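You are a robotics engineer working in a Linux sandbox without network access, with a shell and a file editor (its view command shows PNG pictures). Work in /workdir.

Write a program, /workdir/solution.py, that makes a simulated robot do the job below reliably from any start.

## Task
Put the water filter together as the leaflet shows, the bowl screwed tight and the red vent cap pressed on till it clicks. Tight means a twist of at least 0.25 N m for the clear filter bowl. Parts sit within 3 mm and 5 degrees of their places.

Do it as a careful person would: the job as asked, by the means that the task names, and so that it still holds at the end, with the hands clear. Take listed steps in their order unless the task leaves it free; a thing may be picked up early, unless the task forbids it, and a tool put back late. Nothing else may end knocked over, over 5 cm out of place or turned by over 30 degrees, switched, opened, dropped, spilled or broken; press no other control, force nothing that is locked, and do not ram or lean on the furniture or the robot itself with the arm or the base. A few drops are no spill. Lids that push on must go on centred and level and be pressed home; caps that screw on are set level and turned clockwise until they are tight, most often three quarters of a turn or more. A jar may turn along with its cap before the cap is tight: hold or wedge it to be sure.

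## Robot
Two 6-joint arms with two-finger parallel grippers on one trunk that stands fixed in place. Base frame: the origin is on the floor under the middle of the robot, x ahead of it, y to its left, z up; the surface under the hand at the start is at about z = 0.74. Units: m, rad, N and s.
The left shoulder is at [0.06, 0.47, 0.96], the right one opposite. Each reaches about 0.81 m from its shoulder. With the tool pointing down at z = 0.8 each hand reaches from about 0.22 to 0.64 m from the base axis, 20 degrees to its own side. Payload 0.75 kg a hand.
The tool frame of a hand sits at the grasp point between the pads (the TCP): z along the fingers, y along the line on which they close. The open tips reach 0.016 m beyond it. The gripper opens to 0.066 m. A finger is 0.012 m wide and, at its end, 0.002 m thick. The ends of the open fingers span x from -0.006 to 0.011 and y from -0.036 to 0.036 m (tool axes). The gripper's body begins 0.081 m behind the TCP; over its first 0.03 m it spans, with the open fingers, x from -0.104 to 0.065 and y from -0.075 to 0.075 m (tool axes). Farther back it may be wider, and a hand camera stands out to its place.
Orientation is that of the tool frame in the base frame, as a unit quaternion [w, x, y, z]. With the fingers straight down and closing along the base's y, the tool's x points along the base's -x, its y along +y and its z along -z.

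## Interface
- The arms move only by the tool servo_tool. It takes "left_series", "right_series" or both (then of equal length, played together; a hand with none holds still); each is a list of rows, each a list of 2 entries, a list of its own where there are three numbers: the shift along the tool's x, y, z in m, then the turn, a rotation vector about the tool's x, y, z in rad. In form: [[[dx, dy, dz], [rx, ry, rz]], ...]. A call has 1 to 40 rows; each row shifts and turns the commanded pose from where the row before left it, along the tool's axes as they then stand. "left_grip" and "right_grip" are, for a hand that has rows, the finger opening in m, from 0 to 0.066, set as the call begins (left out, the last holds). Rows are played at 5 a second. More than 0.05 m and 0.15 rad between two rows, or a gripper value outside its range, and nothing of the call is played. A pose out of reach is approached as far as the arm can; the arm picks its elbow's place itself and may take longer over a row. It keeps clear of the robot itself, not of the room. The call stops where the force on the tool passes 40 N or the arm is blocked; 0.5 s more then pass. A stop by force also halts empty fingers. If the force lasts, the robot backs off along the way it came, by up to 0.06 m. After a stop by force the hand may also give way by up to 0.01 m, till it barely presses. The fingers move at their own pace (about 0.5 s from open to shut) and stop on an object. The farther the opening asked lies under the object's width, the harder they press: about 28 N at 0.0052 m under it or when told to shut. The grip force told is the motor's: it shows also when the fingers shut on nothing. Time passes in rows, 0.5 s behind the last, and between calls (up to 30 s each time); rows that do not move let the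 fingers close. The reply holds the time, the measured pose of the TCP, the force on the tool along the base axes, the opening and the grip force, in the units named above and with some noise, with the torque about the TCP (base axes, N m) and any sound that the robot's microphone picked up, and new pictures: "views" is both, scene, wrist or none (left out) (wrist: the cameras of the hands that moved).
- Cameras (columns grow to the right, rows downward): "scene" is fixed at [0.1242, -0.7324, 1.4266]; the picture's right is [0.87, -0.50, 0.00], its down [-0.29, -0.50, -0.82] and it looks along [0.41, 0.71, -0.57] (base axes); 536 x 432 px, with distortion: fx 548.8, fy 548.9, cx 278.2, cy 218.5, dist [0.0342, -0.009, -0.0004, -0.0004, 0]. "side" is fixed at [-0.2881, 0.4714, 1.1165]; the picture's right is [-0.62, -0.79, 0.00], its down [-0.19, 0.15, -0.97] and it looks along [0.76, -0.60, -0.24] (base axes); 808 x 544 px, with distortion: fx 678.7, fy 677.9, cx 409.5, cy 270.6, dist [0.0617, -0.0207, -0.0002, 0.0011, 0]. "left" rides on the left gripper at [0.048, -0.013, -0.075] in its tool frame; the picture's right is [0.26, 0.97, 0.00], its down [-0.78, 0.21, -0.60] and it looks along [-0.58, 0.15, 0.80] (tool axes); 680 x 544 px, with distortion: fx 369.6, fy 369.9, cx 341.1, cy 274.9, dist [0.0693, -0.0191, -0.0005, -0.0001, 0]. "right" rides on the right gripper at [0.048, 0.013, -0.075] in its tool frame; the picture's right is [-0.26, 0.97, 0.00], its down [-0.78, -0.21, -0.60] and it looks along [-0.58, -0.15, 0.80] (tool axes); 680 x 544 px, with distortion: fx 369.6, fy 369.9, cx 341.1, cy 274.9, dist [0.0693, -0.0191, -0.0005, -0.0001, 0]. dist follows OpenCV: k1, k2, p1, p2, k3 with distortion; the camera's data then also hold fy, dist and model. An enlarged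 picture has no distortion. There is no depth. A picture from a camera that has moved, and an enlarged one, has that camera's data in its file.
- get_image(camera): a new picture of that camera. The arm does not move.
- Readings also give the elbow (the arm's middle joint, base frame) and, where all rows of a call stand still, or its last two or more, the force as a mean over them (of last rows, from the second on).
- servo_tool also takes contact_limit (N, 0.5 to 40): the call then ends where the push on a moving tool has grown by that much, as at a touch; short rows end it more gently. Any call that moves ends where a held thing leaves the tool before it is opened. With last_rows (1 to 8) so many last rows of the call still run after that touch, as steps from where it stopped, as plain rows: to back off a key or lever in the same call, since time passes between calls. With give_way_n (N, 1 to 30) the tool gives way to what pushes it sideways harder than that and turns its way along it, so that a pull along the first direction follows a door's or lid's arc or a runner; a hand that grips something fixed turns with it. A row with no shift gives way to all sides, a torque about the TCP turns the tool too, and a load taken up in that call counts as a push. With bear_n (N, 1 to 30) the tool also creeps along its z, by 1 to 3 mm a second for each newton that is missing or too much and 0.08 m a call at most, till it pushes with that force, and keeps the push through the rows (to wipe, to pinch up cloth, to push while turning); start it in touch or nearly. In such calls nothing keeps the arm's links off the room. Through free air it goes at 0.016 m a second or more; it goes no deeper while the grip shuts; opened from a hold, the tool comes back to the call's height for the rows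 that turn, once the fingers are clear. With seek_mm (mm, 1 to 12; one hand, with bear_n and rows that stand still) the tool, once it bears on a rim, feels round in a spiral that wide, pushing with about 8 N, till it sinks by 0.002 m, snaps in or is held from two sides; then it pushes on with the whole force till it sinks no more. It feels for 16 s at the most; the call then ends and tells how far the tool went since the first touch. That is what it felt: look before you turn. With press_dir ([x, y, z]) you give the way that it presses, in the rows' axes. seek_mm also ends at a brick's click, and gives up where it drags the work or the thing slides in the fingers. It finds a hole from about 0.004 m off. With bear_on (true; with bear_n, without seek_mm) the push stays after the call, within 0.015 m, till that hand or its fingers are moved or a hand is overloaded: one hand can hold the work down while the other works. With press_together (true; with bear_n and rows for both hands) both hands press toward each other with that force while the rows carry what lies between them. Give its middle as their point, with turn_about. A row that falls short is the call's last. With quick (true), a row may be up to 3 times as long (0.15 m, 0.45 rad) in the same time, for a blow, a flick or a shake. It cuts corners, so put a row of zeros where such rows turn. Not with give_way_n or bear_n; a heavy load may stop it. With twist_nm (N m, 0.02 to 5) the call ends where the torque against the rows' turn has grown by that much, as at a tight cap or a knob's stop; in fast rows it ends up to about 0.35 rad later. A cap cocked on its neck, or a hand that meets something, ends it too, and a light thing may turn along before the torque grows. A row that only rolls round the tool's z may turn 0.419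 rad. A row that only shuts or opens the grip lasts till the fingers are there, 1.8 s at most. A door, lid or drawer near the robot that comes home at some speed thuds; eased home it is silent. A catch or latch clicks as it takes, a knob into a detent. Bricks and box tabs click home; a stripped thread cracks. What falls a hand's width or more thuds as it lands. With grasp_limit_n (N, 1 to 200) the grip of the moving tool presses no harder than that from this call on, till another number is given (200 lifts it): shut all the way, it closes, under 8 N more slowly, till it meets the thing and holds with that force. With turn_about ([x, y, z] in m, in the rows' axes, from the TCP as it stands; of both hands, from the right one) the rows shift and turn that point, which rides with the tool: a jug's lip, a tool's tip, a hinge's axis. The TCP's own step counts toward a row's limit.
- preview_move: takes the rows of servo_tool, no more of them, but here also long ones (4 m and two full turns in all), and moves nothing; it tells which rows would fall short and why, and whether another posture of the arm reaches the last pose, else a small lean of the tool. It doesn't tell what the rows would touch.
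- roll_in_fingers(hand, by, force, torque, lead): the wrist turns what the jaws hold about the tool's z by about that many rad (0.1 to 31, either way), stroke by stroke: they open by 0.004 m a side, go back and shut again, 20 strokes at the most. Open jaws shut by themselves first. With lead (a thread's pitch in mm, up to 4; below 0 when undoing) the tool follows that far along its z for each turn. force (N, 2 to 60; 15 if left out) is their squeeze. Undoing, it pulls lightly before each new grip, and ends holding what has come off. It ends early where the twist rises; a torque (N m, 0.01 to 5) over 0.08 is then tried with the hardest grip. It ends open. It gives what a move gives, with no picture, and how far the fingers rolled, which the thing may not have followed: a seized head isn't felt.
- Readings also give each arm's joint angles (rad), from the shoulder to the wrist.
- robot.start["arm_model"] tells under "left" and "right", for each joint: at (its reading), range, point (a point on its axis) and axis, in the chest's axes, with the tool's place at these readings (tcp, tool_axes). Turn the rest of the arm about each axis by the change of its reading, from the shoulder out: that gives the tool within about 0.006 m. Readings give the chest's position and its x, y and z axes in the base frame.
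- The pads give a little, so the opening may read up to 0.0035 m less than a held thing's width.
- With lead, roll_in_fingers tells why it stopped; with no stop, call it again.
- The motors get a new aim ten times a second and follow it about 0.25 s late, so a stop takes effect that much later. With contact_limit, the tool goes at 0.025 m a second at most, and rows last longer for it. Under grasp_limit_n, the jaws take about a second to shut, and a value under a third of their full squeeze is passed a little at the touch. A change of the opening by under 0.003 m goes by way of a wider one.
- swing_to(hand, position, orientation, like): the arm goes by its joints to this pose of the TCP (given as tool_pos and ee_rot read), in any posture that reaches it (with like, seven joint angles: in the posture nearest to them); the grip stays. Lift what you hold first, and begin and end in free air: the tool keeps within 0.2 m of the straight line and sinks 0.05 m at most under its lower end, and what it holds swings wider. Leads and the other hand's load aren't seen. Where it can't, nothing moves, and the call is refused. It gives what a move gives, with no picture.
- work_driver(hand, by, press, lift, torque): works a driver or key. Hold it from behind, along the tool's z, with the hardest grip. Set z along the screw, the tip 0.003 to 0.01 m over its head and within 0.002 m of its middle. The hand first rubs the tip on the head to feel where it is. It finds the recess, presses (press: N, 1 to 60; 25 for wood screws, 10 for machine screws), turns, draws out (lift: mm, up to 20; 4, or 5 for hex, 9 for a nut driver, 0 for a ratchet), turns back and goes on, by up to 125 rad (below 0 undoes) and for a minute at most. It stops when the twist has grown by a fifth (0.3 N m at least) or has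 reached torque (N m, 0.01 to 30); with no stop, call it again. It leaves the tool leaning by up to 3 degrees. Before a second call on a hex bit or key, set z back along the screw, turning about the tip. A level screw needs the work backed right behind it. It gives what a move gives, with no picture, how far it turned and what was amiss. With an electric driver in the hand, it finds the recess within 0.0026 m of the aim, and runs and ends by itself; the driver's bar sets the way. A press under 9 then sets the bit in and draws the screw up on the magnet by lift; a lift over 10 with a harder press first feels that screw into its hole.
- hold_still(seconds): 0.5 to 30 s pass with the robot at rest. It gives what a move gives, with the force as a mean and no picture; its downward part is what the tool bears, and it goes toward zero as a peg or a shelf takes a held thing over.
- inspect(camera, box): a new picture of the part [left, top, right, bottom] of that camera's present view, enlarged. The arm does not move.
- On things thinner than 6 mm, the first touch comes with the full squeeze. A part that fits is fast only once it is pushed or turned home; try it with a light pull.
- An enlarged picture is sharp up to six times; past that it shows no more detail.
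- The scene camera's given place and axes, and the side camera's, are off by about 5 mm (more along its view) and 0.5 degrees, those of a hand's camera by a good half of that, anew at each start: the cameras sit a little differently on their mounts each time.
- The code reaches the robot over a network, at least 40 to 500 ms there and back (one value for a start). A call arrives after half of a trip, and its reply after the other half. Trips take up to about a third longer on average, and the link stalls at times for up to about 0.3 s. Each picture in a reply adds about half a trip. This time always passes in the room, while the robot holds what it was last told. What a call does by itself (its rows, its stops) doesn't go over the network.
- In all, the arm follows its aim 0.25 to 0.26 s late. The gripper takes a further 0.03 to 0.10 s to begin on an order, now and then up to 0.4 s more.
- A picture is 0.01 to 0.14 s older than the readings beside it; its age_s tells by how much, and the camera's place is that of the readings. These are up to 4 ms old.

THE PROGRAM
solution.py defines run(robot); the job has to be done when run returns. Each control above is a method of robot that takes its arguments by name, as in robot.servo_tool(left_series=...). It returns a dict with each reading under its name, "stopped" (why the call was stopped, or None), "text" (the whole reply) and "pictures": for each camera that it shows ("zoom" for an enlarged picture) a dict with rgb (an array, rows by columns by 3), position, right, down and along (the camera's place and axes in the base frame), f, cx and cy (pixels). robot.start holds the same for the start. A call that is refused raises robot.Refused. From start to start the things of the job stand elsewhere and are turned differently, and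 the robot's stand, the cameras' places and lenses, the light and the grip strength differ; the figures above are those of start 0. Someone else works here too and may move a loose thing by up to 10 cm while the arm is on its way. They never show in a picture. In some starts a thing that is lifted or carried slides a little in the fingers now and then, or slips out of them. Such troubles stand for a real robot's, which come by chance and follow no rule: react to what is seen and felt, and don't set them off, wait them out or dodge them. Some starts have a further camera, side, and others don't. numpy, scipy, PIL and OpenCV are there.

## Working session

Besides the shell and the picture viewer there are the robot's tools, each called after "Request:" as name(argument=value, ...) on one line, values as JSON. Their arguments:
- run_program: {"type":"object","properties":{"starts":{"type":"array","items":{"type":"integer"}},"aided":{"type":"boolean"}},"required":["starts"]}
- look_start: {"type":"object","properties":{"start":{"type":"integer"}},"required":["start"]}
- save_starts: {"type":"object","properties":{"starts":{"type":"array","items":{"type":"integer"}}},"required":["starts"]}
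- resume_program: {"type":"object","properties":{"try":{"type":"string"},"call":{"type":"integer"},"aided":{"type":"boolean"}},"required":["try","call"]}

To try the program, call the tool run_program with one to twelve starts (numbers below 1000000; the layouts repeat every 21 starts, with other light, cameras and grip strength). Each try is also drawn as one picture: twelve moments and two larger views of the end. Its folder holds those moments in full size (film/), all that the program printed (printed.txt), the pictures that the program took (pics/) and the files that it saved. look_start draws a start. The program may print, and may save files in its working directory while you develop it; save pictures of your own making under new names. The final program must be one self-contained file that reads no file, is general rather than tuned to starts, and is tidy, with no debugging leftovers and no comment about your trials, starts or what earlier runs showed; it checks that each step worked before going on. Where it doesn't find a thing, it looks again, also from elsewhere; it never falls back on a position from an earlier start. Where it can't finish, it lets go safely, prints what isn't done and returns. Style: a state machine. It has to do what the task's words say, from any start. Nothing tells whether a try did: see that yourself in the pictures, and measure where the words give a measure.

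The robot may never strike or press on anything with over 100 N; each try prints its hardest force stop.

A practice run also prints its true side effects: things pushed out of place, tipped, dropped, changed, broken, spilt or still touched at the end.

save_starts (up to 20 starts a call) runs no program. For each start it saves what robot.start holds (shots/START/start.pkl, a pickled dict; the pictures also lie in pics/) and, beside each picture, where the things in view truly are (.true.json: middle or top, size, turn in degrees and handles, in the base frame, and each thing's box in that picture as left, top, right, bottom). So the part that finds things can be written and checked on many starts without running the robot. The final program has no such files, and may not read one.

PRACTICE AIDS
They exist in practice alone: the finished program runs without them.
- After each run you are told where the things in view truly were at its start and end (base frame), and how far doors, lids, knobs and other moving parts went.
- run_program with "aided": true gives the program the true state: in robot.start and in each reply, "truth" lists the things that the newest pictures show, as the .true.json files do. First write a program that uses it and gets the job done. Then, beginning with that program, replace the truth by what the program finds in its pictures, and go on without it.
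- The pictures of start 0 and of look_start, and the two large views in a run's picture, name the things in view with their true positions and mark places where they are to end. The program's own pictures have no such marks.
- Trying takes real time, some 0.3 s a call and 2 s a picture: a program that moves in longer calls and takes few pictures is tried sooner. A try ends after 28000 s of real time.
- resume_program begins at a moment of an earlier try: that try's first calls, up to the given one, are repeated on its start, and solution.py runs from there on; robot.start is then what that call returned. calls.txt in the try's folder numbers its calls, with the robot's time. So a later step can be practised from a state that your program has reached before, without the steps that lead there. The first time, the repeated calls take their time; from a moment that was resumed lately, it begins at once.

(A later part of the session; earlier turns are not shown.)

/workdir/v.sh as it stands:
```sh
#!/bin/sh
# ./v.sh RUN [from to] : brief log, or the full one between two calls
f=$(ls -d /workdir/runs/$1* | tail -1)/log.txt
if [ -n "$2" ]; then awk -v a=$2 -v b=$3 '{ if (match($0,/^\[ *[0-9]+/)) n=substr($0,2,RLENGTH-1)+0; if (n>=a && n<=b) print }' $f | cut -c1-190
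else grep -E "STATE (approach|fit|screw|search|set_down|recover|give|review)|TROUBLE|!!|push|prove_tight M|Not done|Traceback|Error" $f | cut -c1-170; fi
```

```bash
cd /workdir && cat src/4_arm.py src/6_cell.py; cat t9.py
```

```text
# ---------------------------------------------------------------- the arms

def leaning(azimuth, lean):
    """The tool's orientation with level jaws, leaning from straight down toward an azimuth."""
    return about_z(azimuth) @ about_y(np.pi - lean)


def heard_in(reply):
    return [line for line in reply.get("text", "").splitlines() if line.startswith("heard")]


class Arm:
    """Kinematics and motion of one arm, in the terms of its own readings.

    The joints are waist, shoulder, elbow, forearm roll, wrist pitch and tool roll.
    """

    REAL_JOINTS = [0, 1, 3, 4, 5, 6]
    LEVERS = np.array([0.6, 0.6, 0.45, 0.12, 0.2, 0.08])
    LAG = np.array([[-0.003, 0.0027, -0.016, -0.002, -0.005, -0.003], [0.0025, 0.0035, -0.002, 0.004, 0.002, 0.002]])
    SHOULDER_LAG_PER_REACH = np.array([-0.08, -0.02])
    STIFFNESS = np.array([43.0, 265.0, 227.0, 10.4, 37.0, 10.4])

    def __init__(self, robot, hand, sounds):
        self.robot, self.hand, self.sounds = robot, hand, sounds
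        model = robot.start["arm_model"][hand]
        self.side = 1 if hand == "left" else -1
        self.signs = np.array([-self.side, 1, 1, -self.side, 1, -self.side])
        points = np.array(model["point"]) + robot.start["chest position"]
        self.shoulder = points[1]
        upper = points[3] - points[1]
        self.lengths = norm(upper), norm(points[5] - points[3]), norm(np.subtract(model["tcp"], model["point"][5]))
        self.crook = np.arccos(unit(upper)[2]) * np.sign(upper[:2] @ (points[5] - points[1])[:2]) - model["at"][1]
        self.limits = np.sort(np.array(model["range"])[self.REAL_JOINTS] * self.signs[:, None], axis=1)
        self.read(robot.start)
        self.command, self.synced = self.tool, False
        self.bias = np.zeros(3)
        self.camera_poses = []

    def read(self, reply):
        w, x, y, z = reply[self.hand + "_ee_rot"]
        self.tool = pose(Rotation.from_quat([x, y, z, w]).as_matrix(), reply[self.hand + "_tool_pos"])
        self.opening = reply[self.hand + "_opening"]
        self.sounds += heard_in(reply)
        self.joints = self.refine(np.array(reply[self.hand + "_joint angles"])[self.REAL_JOINTS] * self.signs, self.tool)

    def note_camera(self, view):
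        """Average where the hand's camera is read to be in the tool frame."""
        self.camera_poses.append(inverse(self.tool) @ view.read_pose)
        mean = np.mean(self.camera_poses, axis=0)
        u, _, vt = np.linalg.svd(mean[:3, :3])
        self.camera = pose(u @ vt, mean[:3, 3])

    def chain(self, joints):
        """The tool's pose, and a point on each joint's axis with its direction."""
        waist = about_z(joints[0])
        elbow = self.shoulder + self.lengths[0] * (waist @ about_y(joints[1] + self.crook))[:, 2]
        forearm = waist @ about_y(joints[1] + joints[2]) @ about_z(joints[3])
        wrist = elbow + self.lengths[1] * forearm[:, 2]
        tool = forearm @ about_y(joints[4]) @ about_z(joints[5])
        points = np.array([self.shoulder, self.shoulder, elbow, wrist, wrist, wrist])
        axes = np.array([UP, waist[:, 1], waist[:, 1], forearm[:, 2], forearm[:, 1], tool[:, 2]])
        return pose(tool, wrist + self.lengths[2] * tool[:, 2]), points, axes

    def jacobian(self, joints):
        tool, points, axes = self.chain(joints)
        return tool, np.vstack([np.cross(axes, tool[:3, 3] - points).T, axes.T])

    def refine(self, joints, goal):
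        """Joint angles close to the given ones that put the tool at the goal."""
        weight = np.array([1, 1, 1, 0.2, 0.2, 0.2])
        for _ in range(4):
            tool, jacobian = self.jacobian(joints)
            error = weight * np.append(goal[:3, 3] - tool[:3, 3], turn_vector(goal[:3, :3] @ tool[:3, :3].T))
            jacobian = jacobian * weight[:, None]
            joints = joints + np.linalg.solve(jacobian.T @ jacobian + 2e-4 * np.eye(6), jacobian.T @ error)
        return joints

    def stretch(self, goal):
        """How far the wrist is from the shoulder, as a share of the arm's length."""
        return norm(goal[:3, 3] - self.lengths[2] * goal[:3, 2] - self.shoulder) / sum(self.lengths[:2])

    def solve(self, goal, near=None):
        """Joint angles for a tool pose; of the two wrist postures, the one nearer to the given angles."""
        upper, fore, hand = self.lengths
        reach = goal[:3, 3] - hand * goal[:3, 2] - self.shoulder
        distance = np.clip(norm(reach), 0.05, upper + fore - 1e-4)
        waist = np.arctan2(reach[1], reach[0])
        slant = np.arctan2(norm(reach[:2]), reach[2])
        first = slant - np.arccos((upper ** 2 + distance ** 2 - fore ** 2) / (2 * upper * distance))
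        second = slant + np.arccos(np.clip((fore ** 2 + distance ** 2 - upper ** 2) / (2 * fore * distance), -1, 1))
        wrist = (about_z(waist) @ about_y(second)).T @ goal[:3, :3]
        options = []
        for sign in (1, -1):
            roll = np.arctan2(sign * wrist[1, 2], sign * wrist[0, 2])
            pitch = sign * np.arccos(np.clip(wrist[2, 2], -1, 1))
            rest = (about_z(roll) @ about_y(pitch)).T @ wrist
            shoulder = first - self.crook
            options.append(np.array([waist, shoulder, second - shoulder, roll, pitch, np.arctan2(rest[1, 0], rest[0, 0])]))
        near = np.zeros(6) if near is None else near
        return min(options, key=lambda q: np.abs(q - near)[[3, 5]].sum() + 10 * (self.margin(q) < 0))

    def margin(self, joints):
        return float(min((joints - self.limits[:, 0]).min(), (self.limits[:, 1] - joints).min()))

    def path(self, first, last, step):
        """Joint angles along which the grasp point goes straight and the wrist turns evenly."""
        start, end = self.chain(first)[0], self.chain(last)[0]
        count = max(norm(end[:3, 3] - start[:3, 3]) / step, np.abs(last - first).max() / min(8 * step, 0.16),
                    norm(turn_vector(start[:3, :3].T @ end[:3, :3])) / min(6 * step, 0.11), 1)
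        path = []
        for share in np.linspace(0, 1, int(np.ceil(count)) + 1)[1:]:
            joints = first + share * (last - first)
            for _ in range(3):
                tool, jacobian = self.jacobian(joints)
                error = start[:3, 3] + share * (end[:3, 3] - start[:3, 3]) - tool[:3, 3]
                joints[:3] += np.linalg.solve(jacobian[:3, :3].T @ jacobian[:3, :3] + 1e-3 * np.eye(3), jacobian[:3, :3].T @ error)
            path.append(joints)
        return path

    def sync(self):
        """Make sure of the commanded pose, by swinging to where the tool already is."""
        joints = self.joints + self.lags(self.joints).mean(0)
        goal = self.chain(joints)[0]
        like = np.insert(joints * self.signs, 2, 0.0)
        try:
            self.read(self.robot.swing_to(hand=self.hand, position=goal[:3, 3].round(4).tolist(), like=like.tolist(),
                                          orientation=np.roll(Rotation.from_matrix(goal[:3, :3]).as_quat(), 1).tolist()))
        except self.robot.Refused:
            return
        self.command, self.synced = goal, True

    def play(self, commands, **options):
        """Send tool poses as rows, and keep track of the commanded pose."""
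        rows, poses = [], []
        current = self.command
        for target in commands:
            step = inverse(current) @ target
            count = int(max(norm(step[:3, 3]) / 0.045, norm(turn_vector(step[:3, :3])) / 0.14)) + 1
            for left in range(count, 0, -1):
                step = inverse(current) @ target
                shift, vector = (step[:3, 3] / left).round(4), (turn_vector(step[:3, :3]) / left).round(4)
                rows.append([shift.tolist(), vector.tolist()])
                current = current @ pose(turn(vector), shift)
                poses.append(current)
        for first in range(0, len(rows), 40):
            reply = self.robot.servo_tool(**{self.hand + "_series": rows[first:first + 40]}, **options)
            self.read(reply)
            self.command = poses[:first + 40][-1]
            if reply["stopped"] or "out of reach" in reply["text"]:
                self.command, self.synced = self.tool, False
                break
        return reply

    def lags(self, joints):
        """How far the aims must lie from the joints to keep them turning backward, and forward."""
        lags = self.LAG.copy()
        lags[:, 1] += self.SHOULDER_LAG_PER_REACH * norm((self.chain(joints)[1][3] - self.shoulder)[:2])
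        return lags

    def follow(self, path, **options):
        """Move along joint angles, leading each joint by what its friction holds it back, then relax."""
        before, aims = self.joints, []
        forward, started = np.zeros(6, bool), np.zeros(6, bool)
        for joints in path:
            moving = np.abs(joints - before) * self.LEVERS > 0.15 * MM
            forward = np.where(moving, joints > before, forward)
            started |= moving
            before = np.where(moving, joints, before)
            lags = self.lags(joints)
            aims.append(joints + np.where(started, np.where(forward, lags[1], lags[0]), lags.mean(0)))
        aims += [aims[-1], aims[-1], path[-1] + lags.mean(0)]
        return self.play([self.chain(aim)[0] for aim in aims], **options)

    def push(self, force, **options):
        """Press straight down, by aiming each joint beyond where it stands."""
        strained = -force * self.jacobian(self.joints)[1][2] / self.STIFFNESS
        lags = self.lags(self.joints)
        beyond = strained + (lags[1] - lags[0]) / 2 * np.clip(strained / 0.002, -1, 1)
        aims = [self.joints + lags.mean(0) + share * beyond for share in (0.5, 0.75, 1, 1, 1)]
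        return self.play([self.chain(aim)[0] for aim in aims], **options)

    def give(self):
        """How far the tool turns about the vertical for each N m of twist."""
        return float((self.jacobian(self.joints)[1][5] ** 2 / self.STIFFNESS).sum())

    def grip(self, opening):
        return self.play([self.command] * 2, **{self.hand + "_grip": opening})


# ---------------------------------------------------------------- looking and moving

class Trouble(Exception):
    """A step did not go as expected."""


class Cell:
    """The robot at its table: it looks, moves, and keeps the scene up to date."""

    def __init__(self, robot):
        self.robot = robot
        self.sounds = []
        self.arms = {hand: Arm(robot, hand, self.sounds) for hand in HANDS}
        self.scene = Scene(self.arms)
        self.casts = {}
        self.first_views = [self.view(camera, picture) for camera, picture in robot.start["pictures"].items()]
        for view in self.first_views:
            if view.camera in HANDS:
                self.scene.observe_fingers(view)
                self.casts[view.camera] = None  # A hand may start out with little of the table in sight.

    def view(self, camera, picture):
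        arm = self.arms.get(camera)
        view = View(camera, picture, arm and arm.joints, self.casts.get(camera))
        self.casts[camera] = view.cast
        if arm:
            arm.note_camera(view)
        return view

    def look(self, camera):
        if camera in HANDS:
            reply = self.arms[camera].play([self.arms[camera].command], views="wrist")
        else:
            reply = self.robot.get_image(camera=camera)
            self.sounds += heard_in(reply)
        return self.view(camera, reply["pictures"][camera])

    def close_up(self, camera, points):
        """An enlarged view of some points in the room, if they are in the camera's picture."""
        view = copy.copy(next(view for view in self.first_views if view.camera == camera))
        if camera in HANDS:
            view.joints, view.read_pose = self.arms[camera].joints, self.arms[camera].tool @ self.arms[camera].camera
        pixels = view.pixels(apply(inverse(self.scene.camera_pose(view)), points))
        if not view.contains(pixels).all():
            return None
        half = view.size / 2 * np.clip((np.ptp(pixels, axis=0) / view.size).max() + 0.04, 1 / 6, 1)
        middle = np.clip((pixels.min(0) + pixels.max(0)) / 2, half, view.size - half)
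        box = [int(edge) for edge in np.concatenate([middle - half, middle + half])]
        reply = self.robot.inspect(camera=camera, box=box)
        self.sounds += heard_in(reply)
        closer = View(camera, reply["pictures"]["zoom"], view.joints, view.cast)
        closer.white = view.white
        return closer

    def close_ups(self, cameras, *names):
        points = np.vstack([apply(self.scene.pose_of(name), skin(name)) for name in names])
        return [view for view in [self.close_up(camera, points) for camera in cameras] if view]

    def look_all(self):
        return [self.look(camera) for camera in self.casts]

    def move(self, hand, *goals, step=0.012, **options):
        """Take the tool straight through some true poses."""
        arm = self.arms[hand]
        path = [arm.joints]
        for goal in goals:
            path += path[-1:] + arm.path(path[-1], self.scene.reading_for(hand, goal, path[-1]), step)
        return arm.follow(path[2:], **options)

    def miss(self, hand, goal, point=(0.0, 0.0, 0.0)):
        """How far a point of the tool is from where it should be; height counts half."""
        tool = self.scene.pose_of(hand)
        shift = (apply(tool, np.array(point)) - apply(goal, np.array(point))) * [1, 1, 0.5]
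        return max(norm(shift), 0.03 * norm(turn_vector(tool[:3, :3].T @ goal[:3, :3])))

    def move_freely(self, hand, goal, **options):
        """Take the tool straight to a true pose, where nothing should hold it back."""
        if self.move(hand, goal, **options)["stopped"] or self.miss(hand, goal) > 0.008:
            raise Trouble("the %s hand is held back" % hand)

    def settle(self, hand, goal, tolerance, point=(0.0, 0.0, 0.0)):
        """Take the tool to a true pose in free air. Small corrections need a run-up from above."""
        arm = self.arms[hand]
        if not arm.synced:
            arm.sync()
        for leeway in MM * np.array([0.0, 0.0, 0.0, 0.2, 0.4, 0.8, 1.2, 1.6, 2.0, 2.5]):
            miss = self.miss(hand, goal, point)
            if miss < tolerance + leeway:
                return
            aim = shifted(goal, arm.bias)
            run_up = [shifted(aim, 7 * MM * UP)] if miss < 4 * MM else []
            if self.move(hand, *run_up, aim, step=np.clip(miss / 5, 0.003, 0.012))["stopped"]:
                raise Trouble("the %s hand was stopped on its way" % hand)
            error = apply(goal, np.array(point)) - apply(self.scene.pose_of(hand), np.array(point))
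            arm.bias = np.clip(arm.bias + 0.5 * error, -5 * MM, 5 * MM)
        raise Trouble("the %s hand does not come to its place" % hand)

    def routes(self, hand, goal):
        """Lists of poses by way of which the tool might go to a goal, the shortest first."""
        arm = self.arms[hand]
        start = self.scene.pose_of(hand)

        def raised(tool, height, back=0.0):
            inward = unit((arm.shoulder - tool[:3, 3]) * [1, 1, 0])
            tool = shifted(tool, max(height - tool[2, 3], 0.0) * UP + back * inward)
            while arm.stretch(tool) > 0.975:
                tool = shifted(tool, 0.004 * inward)
            return tool

        yield [goal]
        for back in (0.0, 0.06, 0.13):
            for height in (0.80, 0.85, 0.90, 0.94, 0.99, 1.04):
                first, last = raised(start, height, back), raised(goal, height, back)
                yield [first, goal]
                yield [last, goal]
                yield [first, last, goal]

    def free_route(self, hand, goal, opening):
        """The first of the routes that keeps well clear of everything, or else the clearest."""
        arm = self.arms[hand]
        room = Room(self.scene, hand, opening)
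        ends = [(tool[:3, 3], room.clearance(tool)) for tool in (self.scene.pose_of(hand), goal)]
        best = -np.inf, None
        for route in self.routes(hand, goal):
            path, worst = [arm.joints], 0.0
            for target in route:
                path += arm.path(path[-1], self.scene.reading_for(hand, target, path[-1]), 0.015)
            for joints in path[1:-1]:
                tool = self.scene.tool_at(hand, joints)
                wanted = min([0.025] + [gap - MM + 0.2 * norm(tool[:3, 3] - place) for place, gap in ends])
                worst = min(worst, room.clearance(tool) - wanted, 0.99 - arm.stretch(arm.chain(joints)[0]))
                if worst < best[0]:
                    break
            best = max(best, (worst, route), key=lambda option: option[0])
            if worst == 0.0:
                break
        if best[0] < -0.02:
            raise Trouble("there is no free way for the %s hand" % hand)
        return best[1]

    def travel(self, hand, goal, opening=None):
        """Take the tool to a true pose by a free route. Where the arm can't follow a row, go on in shorter ones."""
        arm = self.arms[hand]
        arm.bias = np.zeros(3)
        for step in (0.03, 0.015, 0.008):
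            if not arm.synced:
                arm.sync()
            route = self.free_route(hand, goal, max(arm.opening, opening or 0.0))
            reply = self.move(hand, *route, step=step, **({} if opening is None else {hand + "_grip": opening}))
            if "out of reach" not in reply["text"]:
                break
        if reply["stopped"] or self.miss(hand, goal) > 0.03:
            raise Trouble("the %s hand was stopped on its way (%s)" % (hand, reply["stopped"] or "out of reach"))

    def sweep(self, hand, goals, **options):
        """Take the tool through close true poses without a pause."""
        arm = self.arms[hand]
        path = [arm.joints]
        for goal in goals:
            path.append(self.scene.reading_for(hand, goal, path[-1]))
        return arm.follow(path[1:], **options)

    def park(self, hand):
        """Take a hand out of the way, to where its camera sees the table and, once it is found, the head."""
        side = self.arms[hand].side
        place = np.array([0.33, side * 0.33, 1.0])
        rotation = leaning(-side * 35 * DEG, 10 * DEG)
        if "head" in self.scene.anchors:
            head = self.scene.pose_of("head")[:3, 3]
            place -= max(0.24 - norm((head - place)[:2]), 0.0) * unit((head - place) * [1, 1, 0])
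            rotation = leaning(azimuth_of(head - place), 20 * DEG)
        away = inverse(pose(rotation, place)) @ self.scene.pose_of(hand)
        if norm(away[:3, 3]) > 0.03 or norm(turn_vector(away[:3, :3])) > 5 * DEG:
            self.travel(hand, pose(rotation, place), WIDE_OPEN)
from dev import *
import sys,time
exec(''.join(open(f).read() for f in sorted(glob.glob('src/[1-5]_*.py'))))
class R: pass
KEY=dict(ring='black',yellow='yellow',green='green',bowl='clear',cap='red')
for s in map(int,sys.argv[1:]):
    t0=time.time(); r=R(); r.start=start(s); arms={h:Arm(r,h,[]) for h in HANDS}; sc=Scene(arms); T=truth(s)
    V={c:View(c,p,arms[c].joints if c in arms else None) for c,p in r.start['pictures'].items()}; ok=''
    for h in HANDS: arms[h].note_camera(V[h]); ok+=str(int(sc.observe_fingers(V[h])>0))
    vs=[V[c] for c in ('scene','left','right')]
    find_leaflet(sc,vs); L=sc.pose_of('leaflet'); out='leaf %.3f %.3f %.0f'%(*apply(L,np.array([.0965,0,0]))[:2],np.arctan2(L[1,0],L[0,0])/DEG-90)
    for n in ('head',)+PARTS:
        if find_upright(sc,vs,n): out+=' '+n+''.join(str(int(sc.observe(v,n)>0)) for v in vs)
        else: out+=' '+n+'---'
    if 'head' in sc.anchors: H=sc.pose_of('head'); out+=' H %.3f %.3f %.0f'%(H[0,3],H[1,3],np.arctan2(H[1,0],H[0,0])/DEG)
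    print(s,ok,out,'err',' '.join('%.0f'%(1e3*norm(sc.pose_of(n)[:2,3]-T[KEY[n]]['centre'][:2])) if n in sc.anchors else '-' for n in PARTS),'%.1fs'%(time.time()-t0),flush=True)
```

```bash
cd /workdir && cat dev.py | head -40; ls runs/051_start3005/pics | head -12; cat runs/051_start3005/pics/005_left.json; ls runs/*/keep_000_begin.pkl | wc -l; cat ed.py
```

```text
import json,pickle,glob,cv2,numpy as np
np.set_printoptions(precision=4,suppress=True,linewidth=170)
def loadpic(path):
    p=json.load(open(path[:-4]+'.json'))
    p={k:(np.array(v) if isinstance(v,list) else v) for k,v in p.items()}
    p['rgb']=cv2.imread(path)[:,:,::-1].copy()
    return p
def start(s): return pickle.load(open(f'shots/{s}/start.pkl','rb'))
def truth(s):
    T={}
    for f in glob.glob(f'shots/{s}/pics/*.true.json'):
        for t in json.load(open(f))['things']: T[t['name'].split()[0]]=t
    return T
def mont(ims,cols):
    h=max(i.shape[0] for i in ims); W=max(i.shape[1] for i in ims)
    rows=(len(ims)+cols-1)//cols
    M=np.zeros((rows*h,cols*W,3),np.uint8)
    for k,i in enumerate(ims): M[k//cols*h:k//cols*h+i.shape[0],k%cols*W:k%cols*W+i.shape[1]]=i
    return M
from scipy.spatial.transform import Rotation as Rot
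def Rq(q): return Rot.from_quat([q[1],q[2],q[3],q[0]]).as_matrix()
def fk(m,q,jac=False):
    R=np.eye(3); t=np.zeros(3); ax=[];pt=[]
    for i in range(7):
        if i==2: continue
        a=np.array(m['axis'][i]); a=a/np.linalg.norm(a); p=np.array(m['point'][i])
        ax.append(R@a); pt.append(R@p+t)
        Ri=Rot.from_rotvec(a*(q[i]-m['at'][i])).as_matrix(); t=R@(p-Ri@p)+t; R=R@Ri
    P=R@np.array(m['tcp'])+t; Rt=R@np.array(m['tool_axes']).T
    J=np.array([np.r_[np.cross(a,P-p),a] for a,p in zip(ax,pt)]).T
    return (P+[0,0,.96],Rt,J) if jac else (P+[0,0,.96],Rt)
def ik(m,p,R,q):
    q=np.array(q,float); I=[0,1,3,4,5,6]
    for _ in range(30):
        P,Rt,J=fk(m,q,True); e=np.r_[p-P,Rot.from_matrix(R@Rt.T).as_rotvec()]
        q[I]+=np.linalg.solve(J.T@J+1e-7*np.eye(6),J.T@e)
    return q
000_left.json
000_left.png
000_right.json
000_right.png
000_scene.json
000_scene.png
000_side.json
000_side.png
006_left.json
006_left.png
007_right.json
007_right.png
65
def sub(f, *pairs):
    s = open(f).read()
    for a, b in pairs:
        assert s.count(a) == 1, (f, a, s.count(a))
        s = s.replace(a, b)
    open(f, 'w').write(s)


def cut(f, a, b, new=''):
    s = open(f).read(); i = s.index(a); j = s.index(b, i) if b else len(s)
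    open(f, 'w').write(s[:i] + new + s[j:])cat: runs/051_start3005/pics/005_left.json: No such file or directory
```

```bash
cd /workdir && ./v.sh 051_start2020 20 140 | grep -v "obs head\|obs yellow\|obs green\|obs bowl\|obs cap\|>> yellow\|>> green\|>> bowl\|>> cap" | head -150
```

```text
[ 20  63.4]    mv right to [551.  19. 908.] err [ 1.3 -1.7  2.6] deg [ 0.1  0.1 -0.4] b [0. 0. 0.] F [2 1 2] M [-0.17  0.25 -0.08] op 2.9/33
[ 21  66.0]    mv right to [551.  20. 907.] err [-1.4  0.4 -0.3] deg [0.1 0.  0.1] b [-0.5  0.9 -1.3] F [11 11 -1] M [-0.03  0.18 -0.06] op 2.9/33
[ 22  68.7]    mv right to [552.  19. 908.] err [ 0.4 -1.2 -0.7] deg [-0.2  0.  -0.3] b [ 0.4  0.2 -0.5] F [-4 -4 -2] M [ 0.16 -0.29  0.04] op 2.9/33
[ 23  69.7]      obs ring right ok sup 0.96 n 152 sur 0.4 d(mm) [-1.4  0.   0.6] rot 0.1
[ 24  69.7]      obs ring left* ok sup 1.00 n 100 sur 1.7 d(mm) [-0.2  2.2  1.1] rot 0.3
[ 24  69.7]   >> ring est [571.5  -0.5 892.1] tilt 0.4 foot-head [  1.1  -0.7 148.1] | true(24) [571.  -1. 893.] tilt 1 yaw 122.0
[ 24  69.7] STATE fit_ring ring right 
[ 25  74.0]    mv right to [550.  19. 822.] err [ 1.3 -0.3  0.3] deg [-0.2 -0.  -0. ] b [0.  0.8 0.1] F [ -8 -10   0] M [ 0.26 -0.15  0.  ] op 2.9/33
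[ 26  75.0]      obs ring right ok sup 0.75 n 118 sur 1.2 d(mm) [-0.4 -0.3  0. ] rot 0.3
[ 27  75.0]      obs ring left* ok sup 0.86 n 91 sur 1.1 d(mm) [-0.9  2.   1.5] rot 0.1
[ 27  75.0]   >> ring est [571.6   0.3 807.5] tilt 0.4 foot-head [ 1.3  0.3 63.5] | true(27) [571.   0. 808.] tilt 1 yaw 122.0
[ 28  78.2]    mv right to [550.  19. 818.] err [0.9 0.5 0.1] deg [-0.1  0.1 -0.2] b [-0.6  0.6 -0.2] F [-4 -5 -1] M [ 0.24 -0.03  0.02] op 2.9/33
[ 29  81.2]    mv right to [550.  19. 818.] err [ 1.  -2.3 -2. ] deg [-0.1  0.3 -0.4] b [-0.7  0.1 -0.1] F [ 5  4 -4] M [ 0.11  0.04 -0.05] op 2.9/33
[ 30  84.1]    mv right to [550.  20. 819.] err [-0.6  0.8  0.8] deg [ 0.1 -0.   0. ] b [-0.8  1.3  1. ] F [11 11 -2] M [-0.17  0.24 -0.09] op 2.9/33
[ 31  86.6]    mv right to [551.  19. 818.] err [-0.6 -1.2 -1.7] deg [-0.3 -0.  -0.1] b [-0.1  0.2  0.1] F [ 1  0 -4] M [ 0.24 -0.1  -0.04] op 2.9/33
[ 32  89.6]    mv right to [551.  20. 819.] err [ 2.4 -0.6 -1.1] deg [-0.1  0.3 -0.1] b [0.3 0.8 0.9] F [ 3  2 -3] M [ 0.12 -0.01 -0.03] op 2.9/33
[ 33  92.5]    mv right to [550.  19. 819.] err [ 0.5 -1.4 -0.9] deg [-0.2  0.1 -0.1] b [-1.   0.7  1. ] F [ 4  4 -3] M [ 0.    0.09 -0.01] op 2.9/33
[ 34  95.2]    mv right to [550.  20. 811.] err [ 0.3  0.2 -0.1] deg [ 0.  -0.1  0. ] b [-0.7  1.1  0.9] F [-1  0  0] M [-0.01  0.15 -0.09] op 2.9/33
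[ 35  96.2]      obs ring right ok sup 0.88 n 136 sur 1.4 d(mm) [-0.  -0.1  0.1] rot 0.8
[ 36  96.2]      obs ring left* ok sup 0.93 n 99 sur 0.6 d(mm) [-0.4  1.6  0.9] rot 0.1
[ 36  96.2]   >> ring est [570.1   1.  795.6] tilt 0.8 foot-head [-0.1  1.1 51.6] | true(36) [570.   1. 796.] tilt 1 yaw 122.0
[ 39 103.3]    mv right to [517.  -6. 854.] err [ 0.4  0.3 -0.1] deg [ 0.1 -0.1 -0.1] b [-0.7  1.1  0.9] F [ 5  6 -2] M [-0.08 -0.02 -0.01] op 17.9/0
[ 39 103.3] STATE check ring right 
[ 41 104.2]      obs ring right NO sup 0.11 n 11 sur 3.0 d(mm) [-0.   1.   8.5] rot 0.5
[ 41 104.2]      obs ring left* NO sup 0.32 n 32 sur 3.2 d(mm) [ 0.8 -0.5  9.2] rot 1.0
[ 41 104.2]   >> ring est [570.2  -0.1 773.4] tilt 0.0 foot-head [ 0.  -0.  29.4] | true(41) [570.   1. 789.] tilt 14 yaw 123.0
[ 41 104.2] TROUBLE in check the black seal ring is not seen in its place
[ 41 104.2] PRINT Setback: the black seal ring is not seen in its place.
[ 41 104.2] STATE recover ring right 
[ 43 109.0]    mv right to [517.  -5. 884.] err [ 0.8  2.1 -0.6] deg [ 0.2 -0.   0.1] b [-0.7  1.1  0.9] F [ 5  5 -2] M [ 0.18 -0.05 -0.02] op 17.9/0
[ 44 113.3]    mv right to [ 330. -330. 1000.] err [-0.1  0.4  1.2] deg [-0.  -0.2 -0.3] b [0. 0. 0.] F [ 0  2 -1] M [-0.06 -0.15 -0.02] op 65.9/0
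[ 44 113.3]    travel right q [ 0.35 -0.34  2.16  0.24  1.06 -0.7 ] op 65.9 cpu 0.1
[ 44 113.3] STATE review ring right 
[ 48 113.3]    recognise ring True cpu 6.3
[ 48 113.3]      obs ring scene* ok sup 0.87 n 78 sur 0.7 d(mm) [ 0.2 -0.6 -0.5] rot 0.0
[ 48 113.3]      obs ring right* ok sup 0.79 n 85 sur 0.5 d(mm) [0.1 0.  0.3] rot 0.0
[ 48 113.3]      obs ring left* ok sup 0.97 n 155 sur 0.2 d(mm) [ 0.   0.  -0.1] rot 0.0
[ 48 113.3]      obs ring side* ok sup 0.99 n 151 sur 0.2 d(mm) [-0.  0.  0.] rot 0.0
[ 48 113.3]   >> ring est [569.7  -0.5 789.2] tilt 14.1 foot-head [ 0.  -0.1 45.3] | true(48) [570.   1. 789.] tilt 14 yaw 123.0
[ 48 113.3] STATE press_home ring right 
[ 49 127.7]    mv left to [562.  -1. 837.] err [-0.1  1.4 -1. ] deg [-0.1  0.1  0.2] b [0. 0. 0.] F [ 5 -5 -2] M [0.05 0.08 0.03] op 53.1/0
[ 49 127.7]    travel left q [-0.91  1.05  0.84  0.91  0.79 -1.34] op 53.1 cpu 0.6
[ 51 131.4]    mv left to [562.  -1. 825.] err [-1.9 -0.2 -1.6] deg [-0.1  0.2  0.1] b [0. 0. 0.] F [ 2 -1 -2] M [-0.21  0.04 -0.15] op 53.1/0
[ 52 134.3]    mv left to [563.  -1. 826.] err [-0.4 -0.4  2.2] deg [-0.1 -0.2 -0.1] b [1.  0.1 0.8] F [-2  2 -1] M [-0.15 -0.12 -0.27] op 53.1/0
[ 53 136.9]    mv left to [563.  -1. 825.] err [ 0.6 -0.7  2.4] deg [-0.3 -0.1  0.1] b [ 0.7  0.3 -0.7] F [ 1 -2 -2] M [-0.21 -0.16 -0.28] op 53.1/0
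[ 54 139.4]    mv left to [562.  -0. 824.] err [-0.2  0.6 -0.8] deg [-0.1  0.1 -0.1] b [ 0.   0.6 -1.5] F [ 3 -6 -2] M [0.13 0.16 0.29] op 53.1/0
[ 55 142.4]    mv left to [562.  -1. 825.] err [ 0.7 -0.1  1.7] deg [-0.4 -0.2  0.1] b [ 0.1 -0.  -0.4] F [ 6 -9 -2] M [-0.19  0.1  -0.14] op 53.1/0
[ 56 146.1]    mv left to [562.  -1. 791.] err [ 3.6 -1.8 10.8] deg [-0.1 -0.9 -0.4] b [-0.3  0.1 -1.1] F [-5  8  4] M [-0.06 -0.01 -0.24] op 53.1/1
[ 57 147.8]    push 10.0 moved [-0.3  0.9 -1. ] deg [-1.3  2.1  0.6] F [ 13.5 -13.2  11.9] M [ 0.4  -0.33 -0.22]
[ 58 150.0]    mv left to [562.  -1. 791.] err [ 2.4 -1.7  8.7] deg [ 0.1 -0.5 -0.4] b [-0.3  0.1 -1.1] F [-11  14   5] M [-0.08 -0.14 -0.3 ] op 53.4/2
[ 59 151.3]    !! servo_tool ['stopped in row 4 (left hand): the force on the tool passed its limit at 40 N (the readings are from after the ']
[ 59 151.3]    mv left to [562.  -1. 825.] err [  0.8  -1.3 -23.6] deg [ 0.2  0.  -0.9] b [-0.3  0.1 -1.1] F [-12  17   3] M [-0.18 -0.16 -0.27] op 53.1/0
[ 59 151.3] TROUBLE in press_home the left hand is held back
[ 59 151.3] PRINT Setback: the left hand is held back.
[ 59 151.3] STATE recover ring left 
[ 61 155.0]    mv left to [563.  -2. 833.] err [ 3.  -2.4 15.5] deg [-1.6 -1.2  0.3] b [-0.3  0.1 -1.1] F [ 10 -12  -2] M [0.13 0.17 0.3 ] op 53.1/0
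[ 63 162.6]    mv left to [ 330.  330. 1000.] err [2.5 1.5 1.9] deg [-0.  -0.3 -0.1] b [0. 0. 0.] F [ 7 -3  2] M [ 0.1  -0.07 -0.02] op 65.9/0
[ 63 162.6]    travel left q [-0.35 -0.35  2.17 -0.2   1.03  0.65] op 65.9 cpu 0.7
[ 63 162.6] STATE review ring left 
[ 67 162.6]    recognise ring True cpu 6.8
[ 67 162.6]      obs ring scene* ok sup 0.83 n 75 sur 0.5 d(mm) [ 0.2 -0.4 -0.3] rot 0.0
[ 67 162.6]      obs ring right* ok sup 0.69 n 73 sur 0.5 d(mm) [0.1 0.1 0.2] rot 0.0
[ 67 162.6]      obs ring left* ok sup 0.93 n 151 sur 0.3 d(mm) [ 0.  -0.  -0.1] rot 0.0
[ 67 162.6]      obs ring side* ok sup 0.94 n 145 sur 0.3 d(mm) [-0.  0.  0.] rot 0.0
[ 67 162.6]   >> ring est [569.5  -1.  789.6] tilt 15.3 foot-head [ 0.1  0.1 45.7] | true(67) [570.   1. 790.] tilt 15 yaw 125.0
[ 67 162.6] STATE press_home ring left 
[ 68 178.0]    mv right to [562.  -3. 838.] err [ 0.8 -0.7 -5.7] deg [-0.3  0.4 -0.3] b [0. 0. 0.] F [-2 -3 -2] M [ 0.02 -0.1   0.1 ] op 52.8/0
[ 68 178.0]    travel right q [ 0.9   1.07  0.8  -0.85  0.83  1.26] op 52.8 cpu 0.8
[ 70 181.5]    mv right to [562.  -3. 826.] err [ 0.3 -0.1 -2.6] deg [ 0.3  0.1 -0.5] b [0. 0. 0.] F [ 4  4 -2] M [0.2  0.06 0.11] op 52.8/0
[ 71 184.4]    mv right to [562.  -3. 827.] err [ 0.1  0.  -1.1] deg [ 0.2  0.3 -0.2] b [-0.2  0.   1.3] F [10 15 -3] M [-0.14 -0.05  0.01] op 52.8/0
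[ 72 188.0]    mv right to [562.  -3. 793.] err [ 6.1 -1.1  8.2] deg [ 1.3 -0.6 -1.1] b [-0.1 -0.   1.2] F [10 13  1] M [-0.04  0.12 -0.29] op 52.8/0
[ 73 189.7]    push 10.0 moved [-4.5 -0.4 -4.6] deg [ 4.4  3.3 -3.6] F [ 3.1  2.3 14.8] M [ 0.43 -0.24  0.09]
[ 74 192.7]    mv right to [562.  -3. 793.] err [ 4.6 -1.   6.2] deg [ 0.9 -0.4 -0.8] b [-0.1 -0.   1.2] F [-2 -4  2] M [0.34 0.01 0.14] op 52.8/0
[ 75 195.0]    mv right to [562.  -3. 826.] err [-0.3  1.  -0.2] deg [ 0.3  0.3 -0.5] b [-0.1 -0.   1.2] F [ 2  4 -2] M [ 0.06  0.1  -0.01] op 52.8/0
[ 76 197.3]    mv right to [523.  -5. 858.] err [0.2 0.  0.4] deg [ 0.2  0.2 -0.5] b [-0.1 -0.   1.2] F [-1 -2  0] M [ 0.07  0.09 -0.04] op 52.8/0
[ 76 197.3] STATE check ring right 
[ 78 198.2]      obs ring right NO sup 0.15 n 12 sur 2.4 d(mm) [0.4 1.2 5.7] rot 1.3
[ 78 198.2]      obs ring left* NO sup 0.34 n 35 sur 2.3 d(mm) [1.  0.1 6. ] rot 1.1
[ 78 198.2]   >> ring est [569.2  -2.1 773.4] tilt 0.0 foot-head [-0.  -0.  29.4] | true(78) [570.   2. 789.] tilt 21 yaw 129.0
[ 78 198.2] TROUBLE in check the black seal ring is not seen in its place
[ 78 198.2] PRINT Setback: the black seal ring is not seen in its place.
[ 78 198.2] STATE recover ring right 
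[ 80 202.9]    mv right to [523.  -5. 889.] err [-0.9 -0.7 -1.8] deg [ 0.2  0.4 -0.5] b [-0.1 -0.   1.2] F [-3 -5 -2] M [ 0.13 -0.13  0.25] op 52.8/0
[ 81 207.1]    mv right to [ 330. -330. 1000.] err [1.1 0.8 1.9] deg [ 0.1  0.  -0.2] b [0. 0. 0.] F [7 3 2] M [-0.09  0.16  0.02] op 65.9/0
[ 81 207.1]    travel right q [ 0.35 -0.33  2.14  0.24  1.06 -0.71] op 65.9 cpu 0.1
[ 81 207.1] STATE review ring right 
[ 85 207.1]    recognise ring True cpu 6.6
[ 85 207.1]      obs ring scene* ok sup 0.90 n 70 sur 0.3 d(mm) [-0.1 -0.3 -0.1] rot 0.0
[ 85 207.1]      obs ring right* ok sup 0.77 n 72 sur 0.7 d(mm) [-0.  -0.2  0.3] rot 0.1
[ 85 207.1]      obs ring left* ok sup 0.95 n 157 sur 0.5 d(mm) [ 0.1  0.1 -0.2] rot 0.1
[ 85 207.1]      obs ring side* ok sup 0.95 n 154 sur 0.2 d(mm) [0. 0. 0.] rot 0.0
[ 85 207.1]   >> ring est [569.2  -0.4 788.6] tilt 20.6 foot-head [-0.   0.6 44.9] | true(85) [570.   2. 789.] tilt 21 yaw 129.0
[ 85 207.1] STATE press_home ring right 
[ 86 222.1]    mv left to [562.  -2. 840.] err [-2.5  0.8 -0.9] deg [-0.2  0.2  0.3] b [0. 0. 0.] F [  9 -14  -2] M [0.13 0.14 0.23] op 53.1/0
[ 86 222.1]    travel left q [-0.93  1.03  0.86  0.92  0.79 -1.36] op 53.1 cpu 0.7
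[ 88 225.5]    mv left to [562.  -2. 828.] err [-1.9 -0.9 -0.1] deg [-0.4  0.1 -0. ] b [0. 0. 0.] F [  8 -12  -3] M [0.11 0.14 0.23] op 53.1/0
[ 89 228.3]    mv left to [563.  -1. 828.] err [-0.4  0.5 -0. ] deg [-0.2  0.1  0.1] b [1.  0.5 0. ] F [-6 10  0] M [-0.21  0.02 -0.19] op 53.1/0
[ 90 231.1]    mv left to [563.  -2. 828.] err [-0.1 -1.3  1.7] deg [-0.4 -0.1  0.1] b [0.7 0.1 0. ] F [-2  4  0] M [0.07 0.17 0.25] op 53.1/0
[ 91 233.6]    mv left to [562.  -1. 827.] err [-0.8  1.5 -4.1] deg [0.3 0.2 0. ] b [ 0.4  0.7 -0.8] F [ 0  0 -2] M [ 0.12 -0.08  0.01] op 53.1/0
[ 92 236.8]    mv left to [562.  -2. 830.] err [-1.6 -0.1 -0. ] deg [-0.1  0.1 -0.2] b [ 0.6 -0.4  1.6] F [-5  5 -1] M [ 0.21 -0.07  0.12] op 53.1/0
[ 93 240.7]    mv left to [563.  -2. 793.] err [ 1.  -1.4  5.8] deg [-0.  -0.2 -0.2] b [ 1.1 -0.1  0.8] F [-9 13  4] M [-0.11 -0.14 -0.31] op 53.1/1
[ 94 242.4]    push 10.0 moved [-0.1  1.1 -1.7] deg [-1.1  2.1  0.3] F [ 9.2 -9.  12.8] M [ 0.5  -0.43 -0.21]
[ 95 244.4]    mv left to [563.  -2. 793.] err [-0.1 -1.5  3.2] deg [ 0.1  0.1 -0.2] b [ 1.1 -0.1  0.8] F [-8 11  3] M [-0.09 -0.2  -0.23] op 53.4/1
[ 96 246.9]    mv left to [562.  -2. 828.] err [-0.8  0.  -1.9] deg [-0.4  0.1 -0. ] b [ 1.1 -0.1  0.8] F [ 10 -15  -4] M [0.13 0.17 0.33] op 53.1/0
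[ 97 249.2]    mv left to [523.   2. 858.] err [ 0.7 -1.8  1.2] deg [-0.3 -0.   0. ] b [ 1.1 -0.1  0.8] F [  6 -12  -2] M [0.13 0.1  0.31] op 53.1/0
[ 97 249.2] STATE check ring left 
[ 99 250.2]      obs ring left NO sup 0.19 n 16 sur 2.5 d(mm) [0.9 0.5 6.8] rot 1.0
[ 99 250.2]      obs ring right* NO sup 0.05 n 3 sur 0.3 d(mm) [-0.  -0.1 -1. ] rot 0.1
[ 99 250.2]   >> ring est [569.5  -2.5 773.4] tilt 0.0 foot-head [-0.  -0.  29.4] | true(99) [570.   2. 789.] tilt 21 yaw 131.0
[ 99 250.2] TROUBLE in check the black seal ring is not seen in its place
[ 99 250.2] PRINT Setback: the black seal ring is not seen in its place.
[ 99 250.2] STATE recover ring left 
[101 254.8]    mv left to [524.  -1. 890.] err [-0.2  0.   0.3] deg [-0.3 -0.1  0.2] b [ 1.1 -0.1  0.8] F [ 5 -9 -2] M [-0.02  0.17  0.11] op 53.1/0
[102 259.0]    mv left to [ 330.  330. 1000.] err [ 1.2 -0.1  1.9] deg [ 0.2  0.1 -0.2] b [0. 0. 0.] F [ 1 -1 -1] M [ 0.12 -0.03 -0.01] op 65.9/0
[102 259.0]    travel left q [-0.36 -0.35  2.16  2.95 -1.07 -2.5 ] op 65.9 cpu 0.1
[102 259.0] STATE review ring left 
[106 259.0]    recognise ring True cpu 5.2
[106 259.0]      obs ring scene* ok sup 0.87 n 68 sur 0.3 d(mm) [-0.1 -0.3 -0.1] rot 0.0
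[106 259.0]      obs ring right* ok sup 0.70 n 65 sur 0.6 d(mm) [0.1 0.  0.2] rot 0.1
[106 259.0]      obs ring left* ok sup 0.94 n 162 sur 0.2 d(mm) [-0. -0. -0.] rot 0.0
[106 259.0]      obs ring side* ok sup 0.96 n 157 sur 0.3 d(mm) [0. 0. 0.] rot 0.0
[106 259.0]   >> ring est [569.4  -0.6 789.1] tilt 21.4 foot-head [-0.1  0.7 45.3] | true(106) [570.   2. 789.] tilt 21 yaw 131.0
[106 259.0] STATE press_home ring left 
[107 272.3]    mv right to [562.  -3. 841.] err [ 0.7 -1.5  1. ] deg [ 0.2  0.3 -0.5] b [0. 0. 0.] F [ -8 -13   0] M [ 0.16 -0.12  0.22] op 52.8/0
[107 272.3]    travel right q [ 0.9   1.05  0.82 -0.85  0.83  1.26] op 52.8 cpu 0.5
[109 276.0]    mv right to [562.  -3. 829.] err [ 0.8 -0.7 -0.6] deg [ 0.3  0.1 -0.6] b [0. 0. 0.] F [1 2 0] M [-0.11  0.12 -0.22] op 52.8/0
[110 278.8]    mv right to [562.  -3. 829.] err [0.7 0.8 0.1] deg [-0.1  0.4 -0.3] b [-0.4  0.3  0.3] F [ -9 -12   0] M [ 0.12 -0.14  0.21] op 52.8/0
[111 281.5]    mv right to [562.  -4. 829.] err [ 0.  -1.1 -2.5] deg [-0.1  0.5 -0.4] b [-0.5 -0.2  0.1] F [-6 -9 -2] M [ 0.13 -0.15  0.27] op 52.8/0
[112 284.4]    mv right to [562.  -3. 830.] err [-0.2 -1.2 -4.2] deg [-0.2  0.6 -0.3] b [-0.2  0.5  1.4] F [-1 -1 -3] M [-0.08 -0.07  0.  ] op 52.8/0
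[113 287.6]    mv right to [562.  -2. 832.] err [ 0.   0.2 -1.2] deg [ 0.1  0.1 -0.4] b [0.1 0.9 2.8] F [ -8 -11   0] M [ 0.02 -0.1   0.06] op 52.8/0
[114 291.6]    mv right to [562.  -3. 794.] err [ 4.4 -1.   3.9] deg [ 0.2 -0.2 -0.5] b [0.  0.3 2. ] F [5 6 1] M [0.19 0.09 0.22] op 52.2/0
[115 293.3]    push 10.0 moved [-1.4 -1.1 -1.9] deg [ 4.1  3.  -3.1] F [ 6.9  7.5 16.3] M [-0.08 -0.18 -0.25]
[116 296.2]    mv right to [562.  -3. 794.] err [ 3.9 -1.5  4.9] deg [ 0.4 -0.4 -0.5] b [0.  0.3 2. ] F [5 7 0] M [-0.2   0.08 -0.18] op 52.5/0
[117 297.7]    !! servo_tool ['stopped in row 4 (right hand): the force on the tool passed its limit at 40 N (the readings are from after the']
[117 297.7]    mv right to [562.  -3. 829.] err [  0.3  -0.5 -23. ] deg [-0.2  0.5 -0.5] b [0.  0.3 2. ] F [-12 -15   5] M [-0.13  0.09 -0.27] op 52.8/0
[117 297.7] TROUBLE in press_home the right hand is held back
[117 297.7] PRINT Setback: the right hand is held back.
[117 297.7] STATE recover ring right 
[119 301.4]    mv right to [566.  -3. 838.] err [ 4.2  1.8 10.2] deg [ 1.4 -0.9  0.1] b [0.  0.3 2. ] F [ 0  2 -2] M [-0.04 -0.07  0.04] op 52.8/0
[121 308.1]    mv right to [ 330. -330. 1000.] err [-0.1 -0.1  1.1] deg [-0.1 -0.4  0. ] b [0. 0. 0.] F [3 2 1] M [-0.08 -0.11 -0.03] op 65.9/0
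[121 308.1]    travel right q [ 0.35 -0.34  2.15  0.24  1.05 -0.71] op 65.9 cpu 0.4
[121 308.1] STATE review ring right 
[125 308.1]    recognise ring True cpu 5.7
[125 308.1]      obs ring scene* ok sup 0.91 n 71 sur 0.4 d(mm) [-0.  -0.4 -0.1] rot 0.0
[125 308.1]      obs ring right* ok sup 0.66 n 61 sur 0.5 d(mm) [0.1 0.1 0. ] rot 0.1
[125 308.1]      obs ring left* ok sup 0.92 n 159 sur 0.2 d(mm) [-0.  -0.1  0. ] rot 0.0
[125 308.1]      obs ring side* ok sup 0.96 n 159 sur 0.1 d(mm) [0. 0. 0.] rot 0.0
[125 308.1]   >> ring est [569.2  -0.5 789.8] tilt 22.0 foot-head [-0.3  0.9 46. ] | true(125) [570.   2. 790.] tilt 22 yaw 132.0
[125 308.1] STATE press_home ring right 
[126 322.4]    mv left to [564.  -1. 842.] err [ 1.6 -4.1 -0.9] deg [-0.2  0.1  0.1] b [0. 0. 0.] F [ 4 -4 -3] M [-0.02 -0.09 -0.06] op 53.1/0
```

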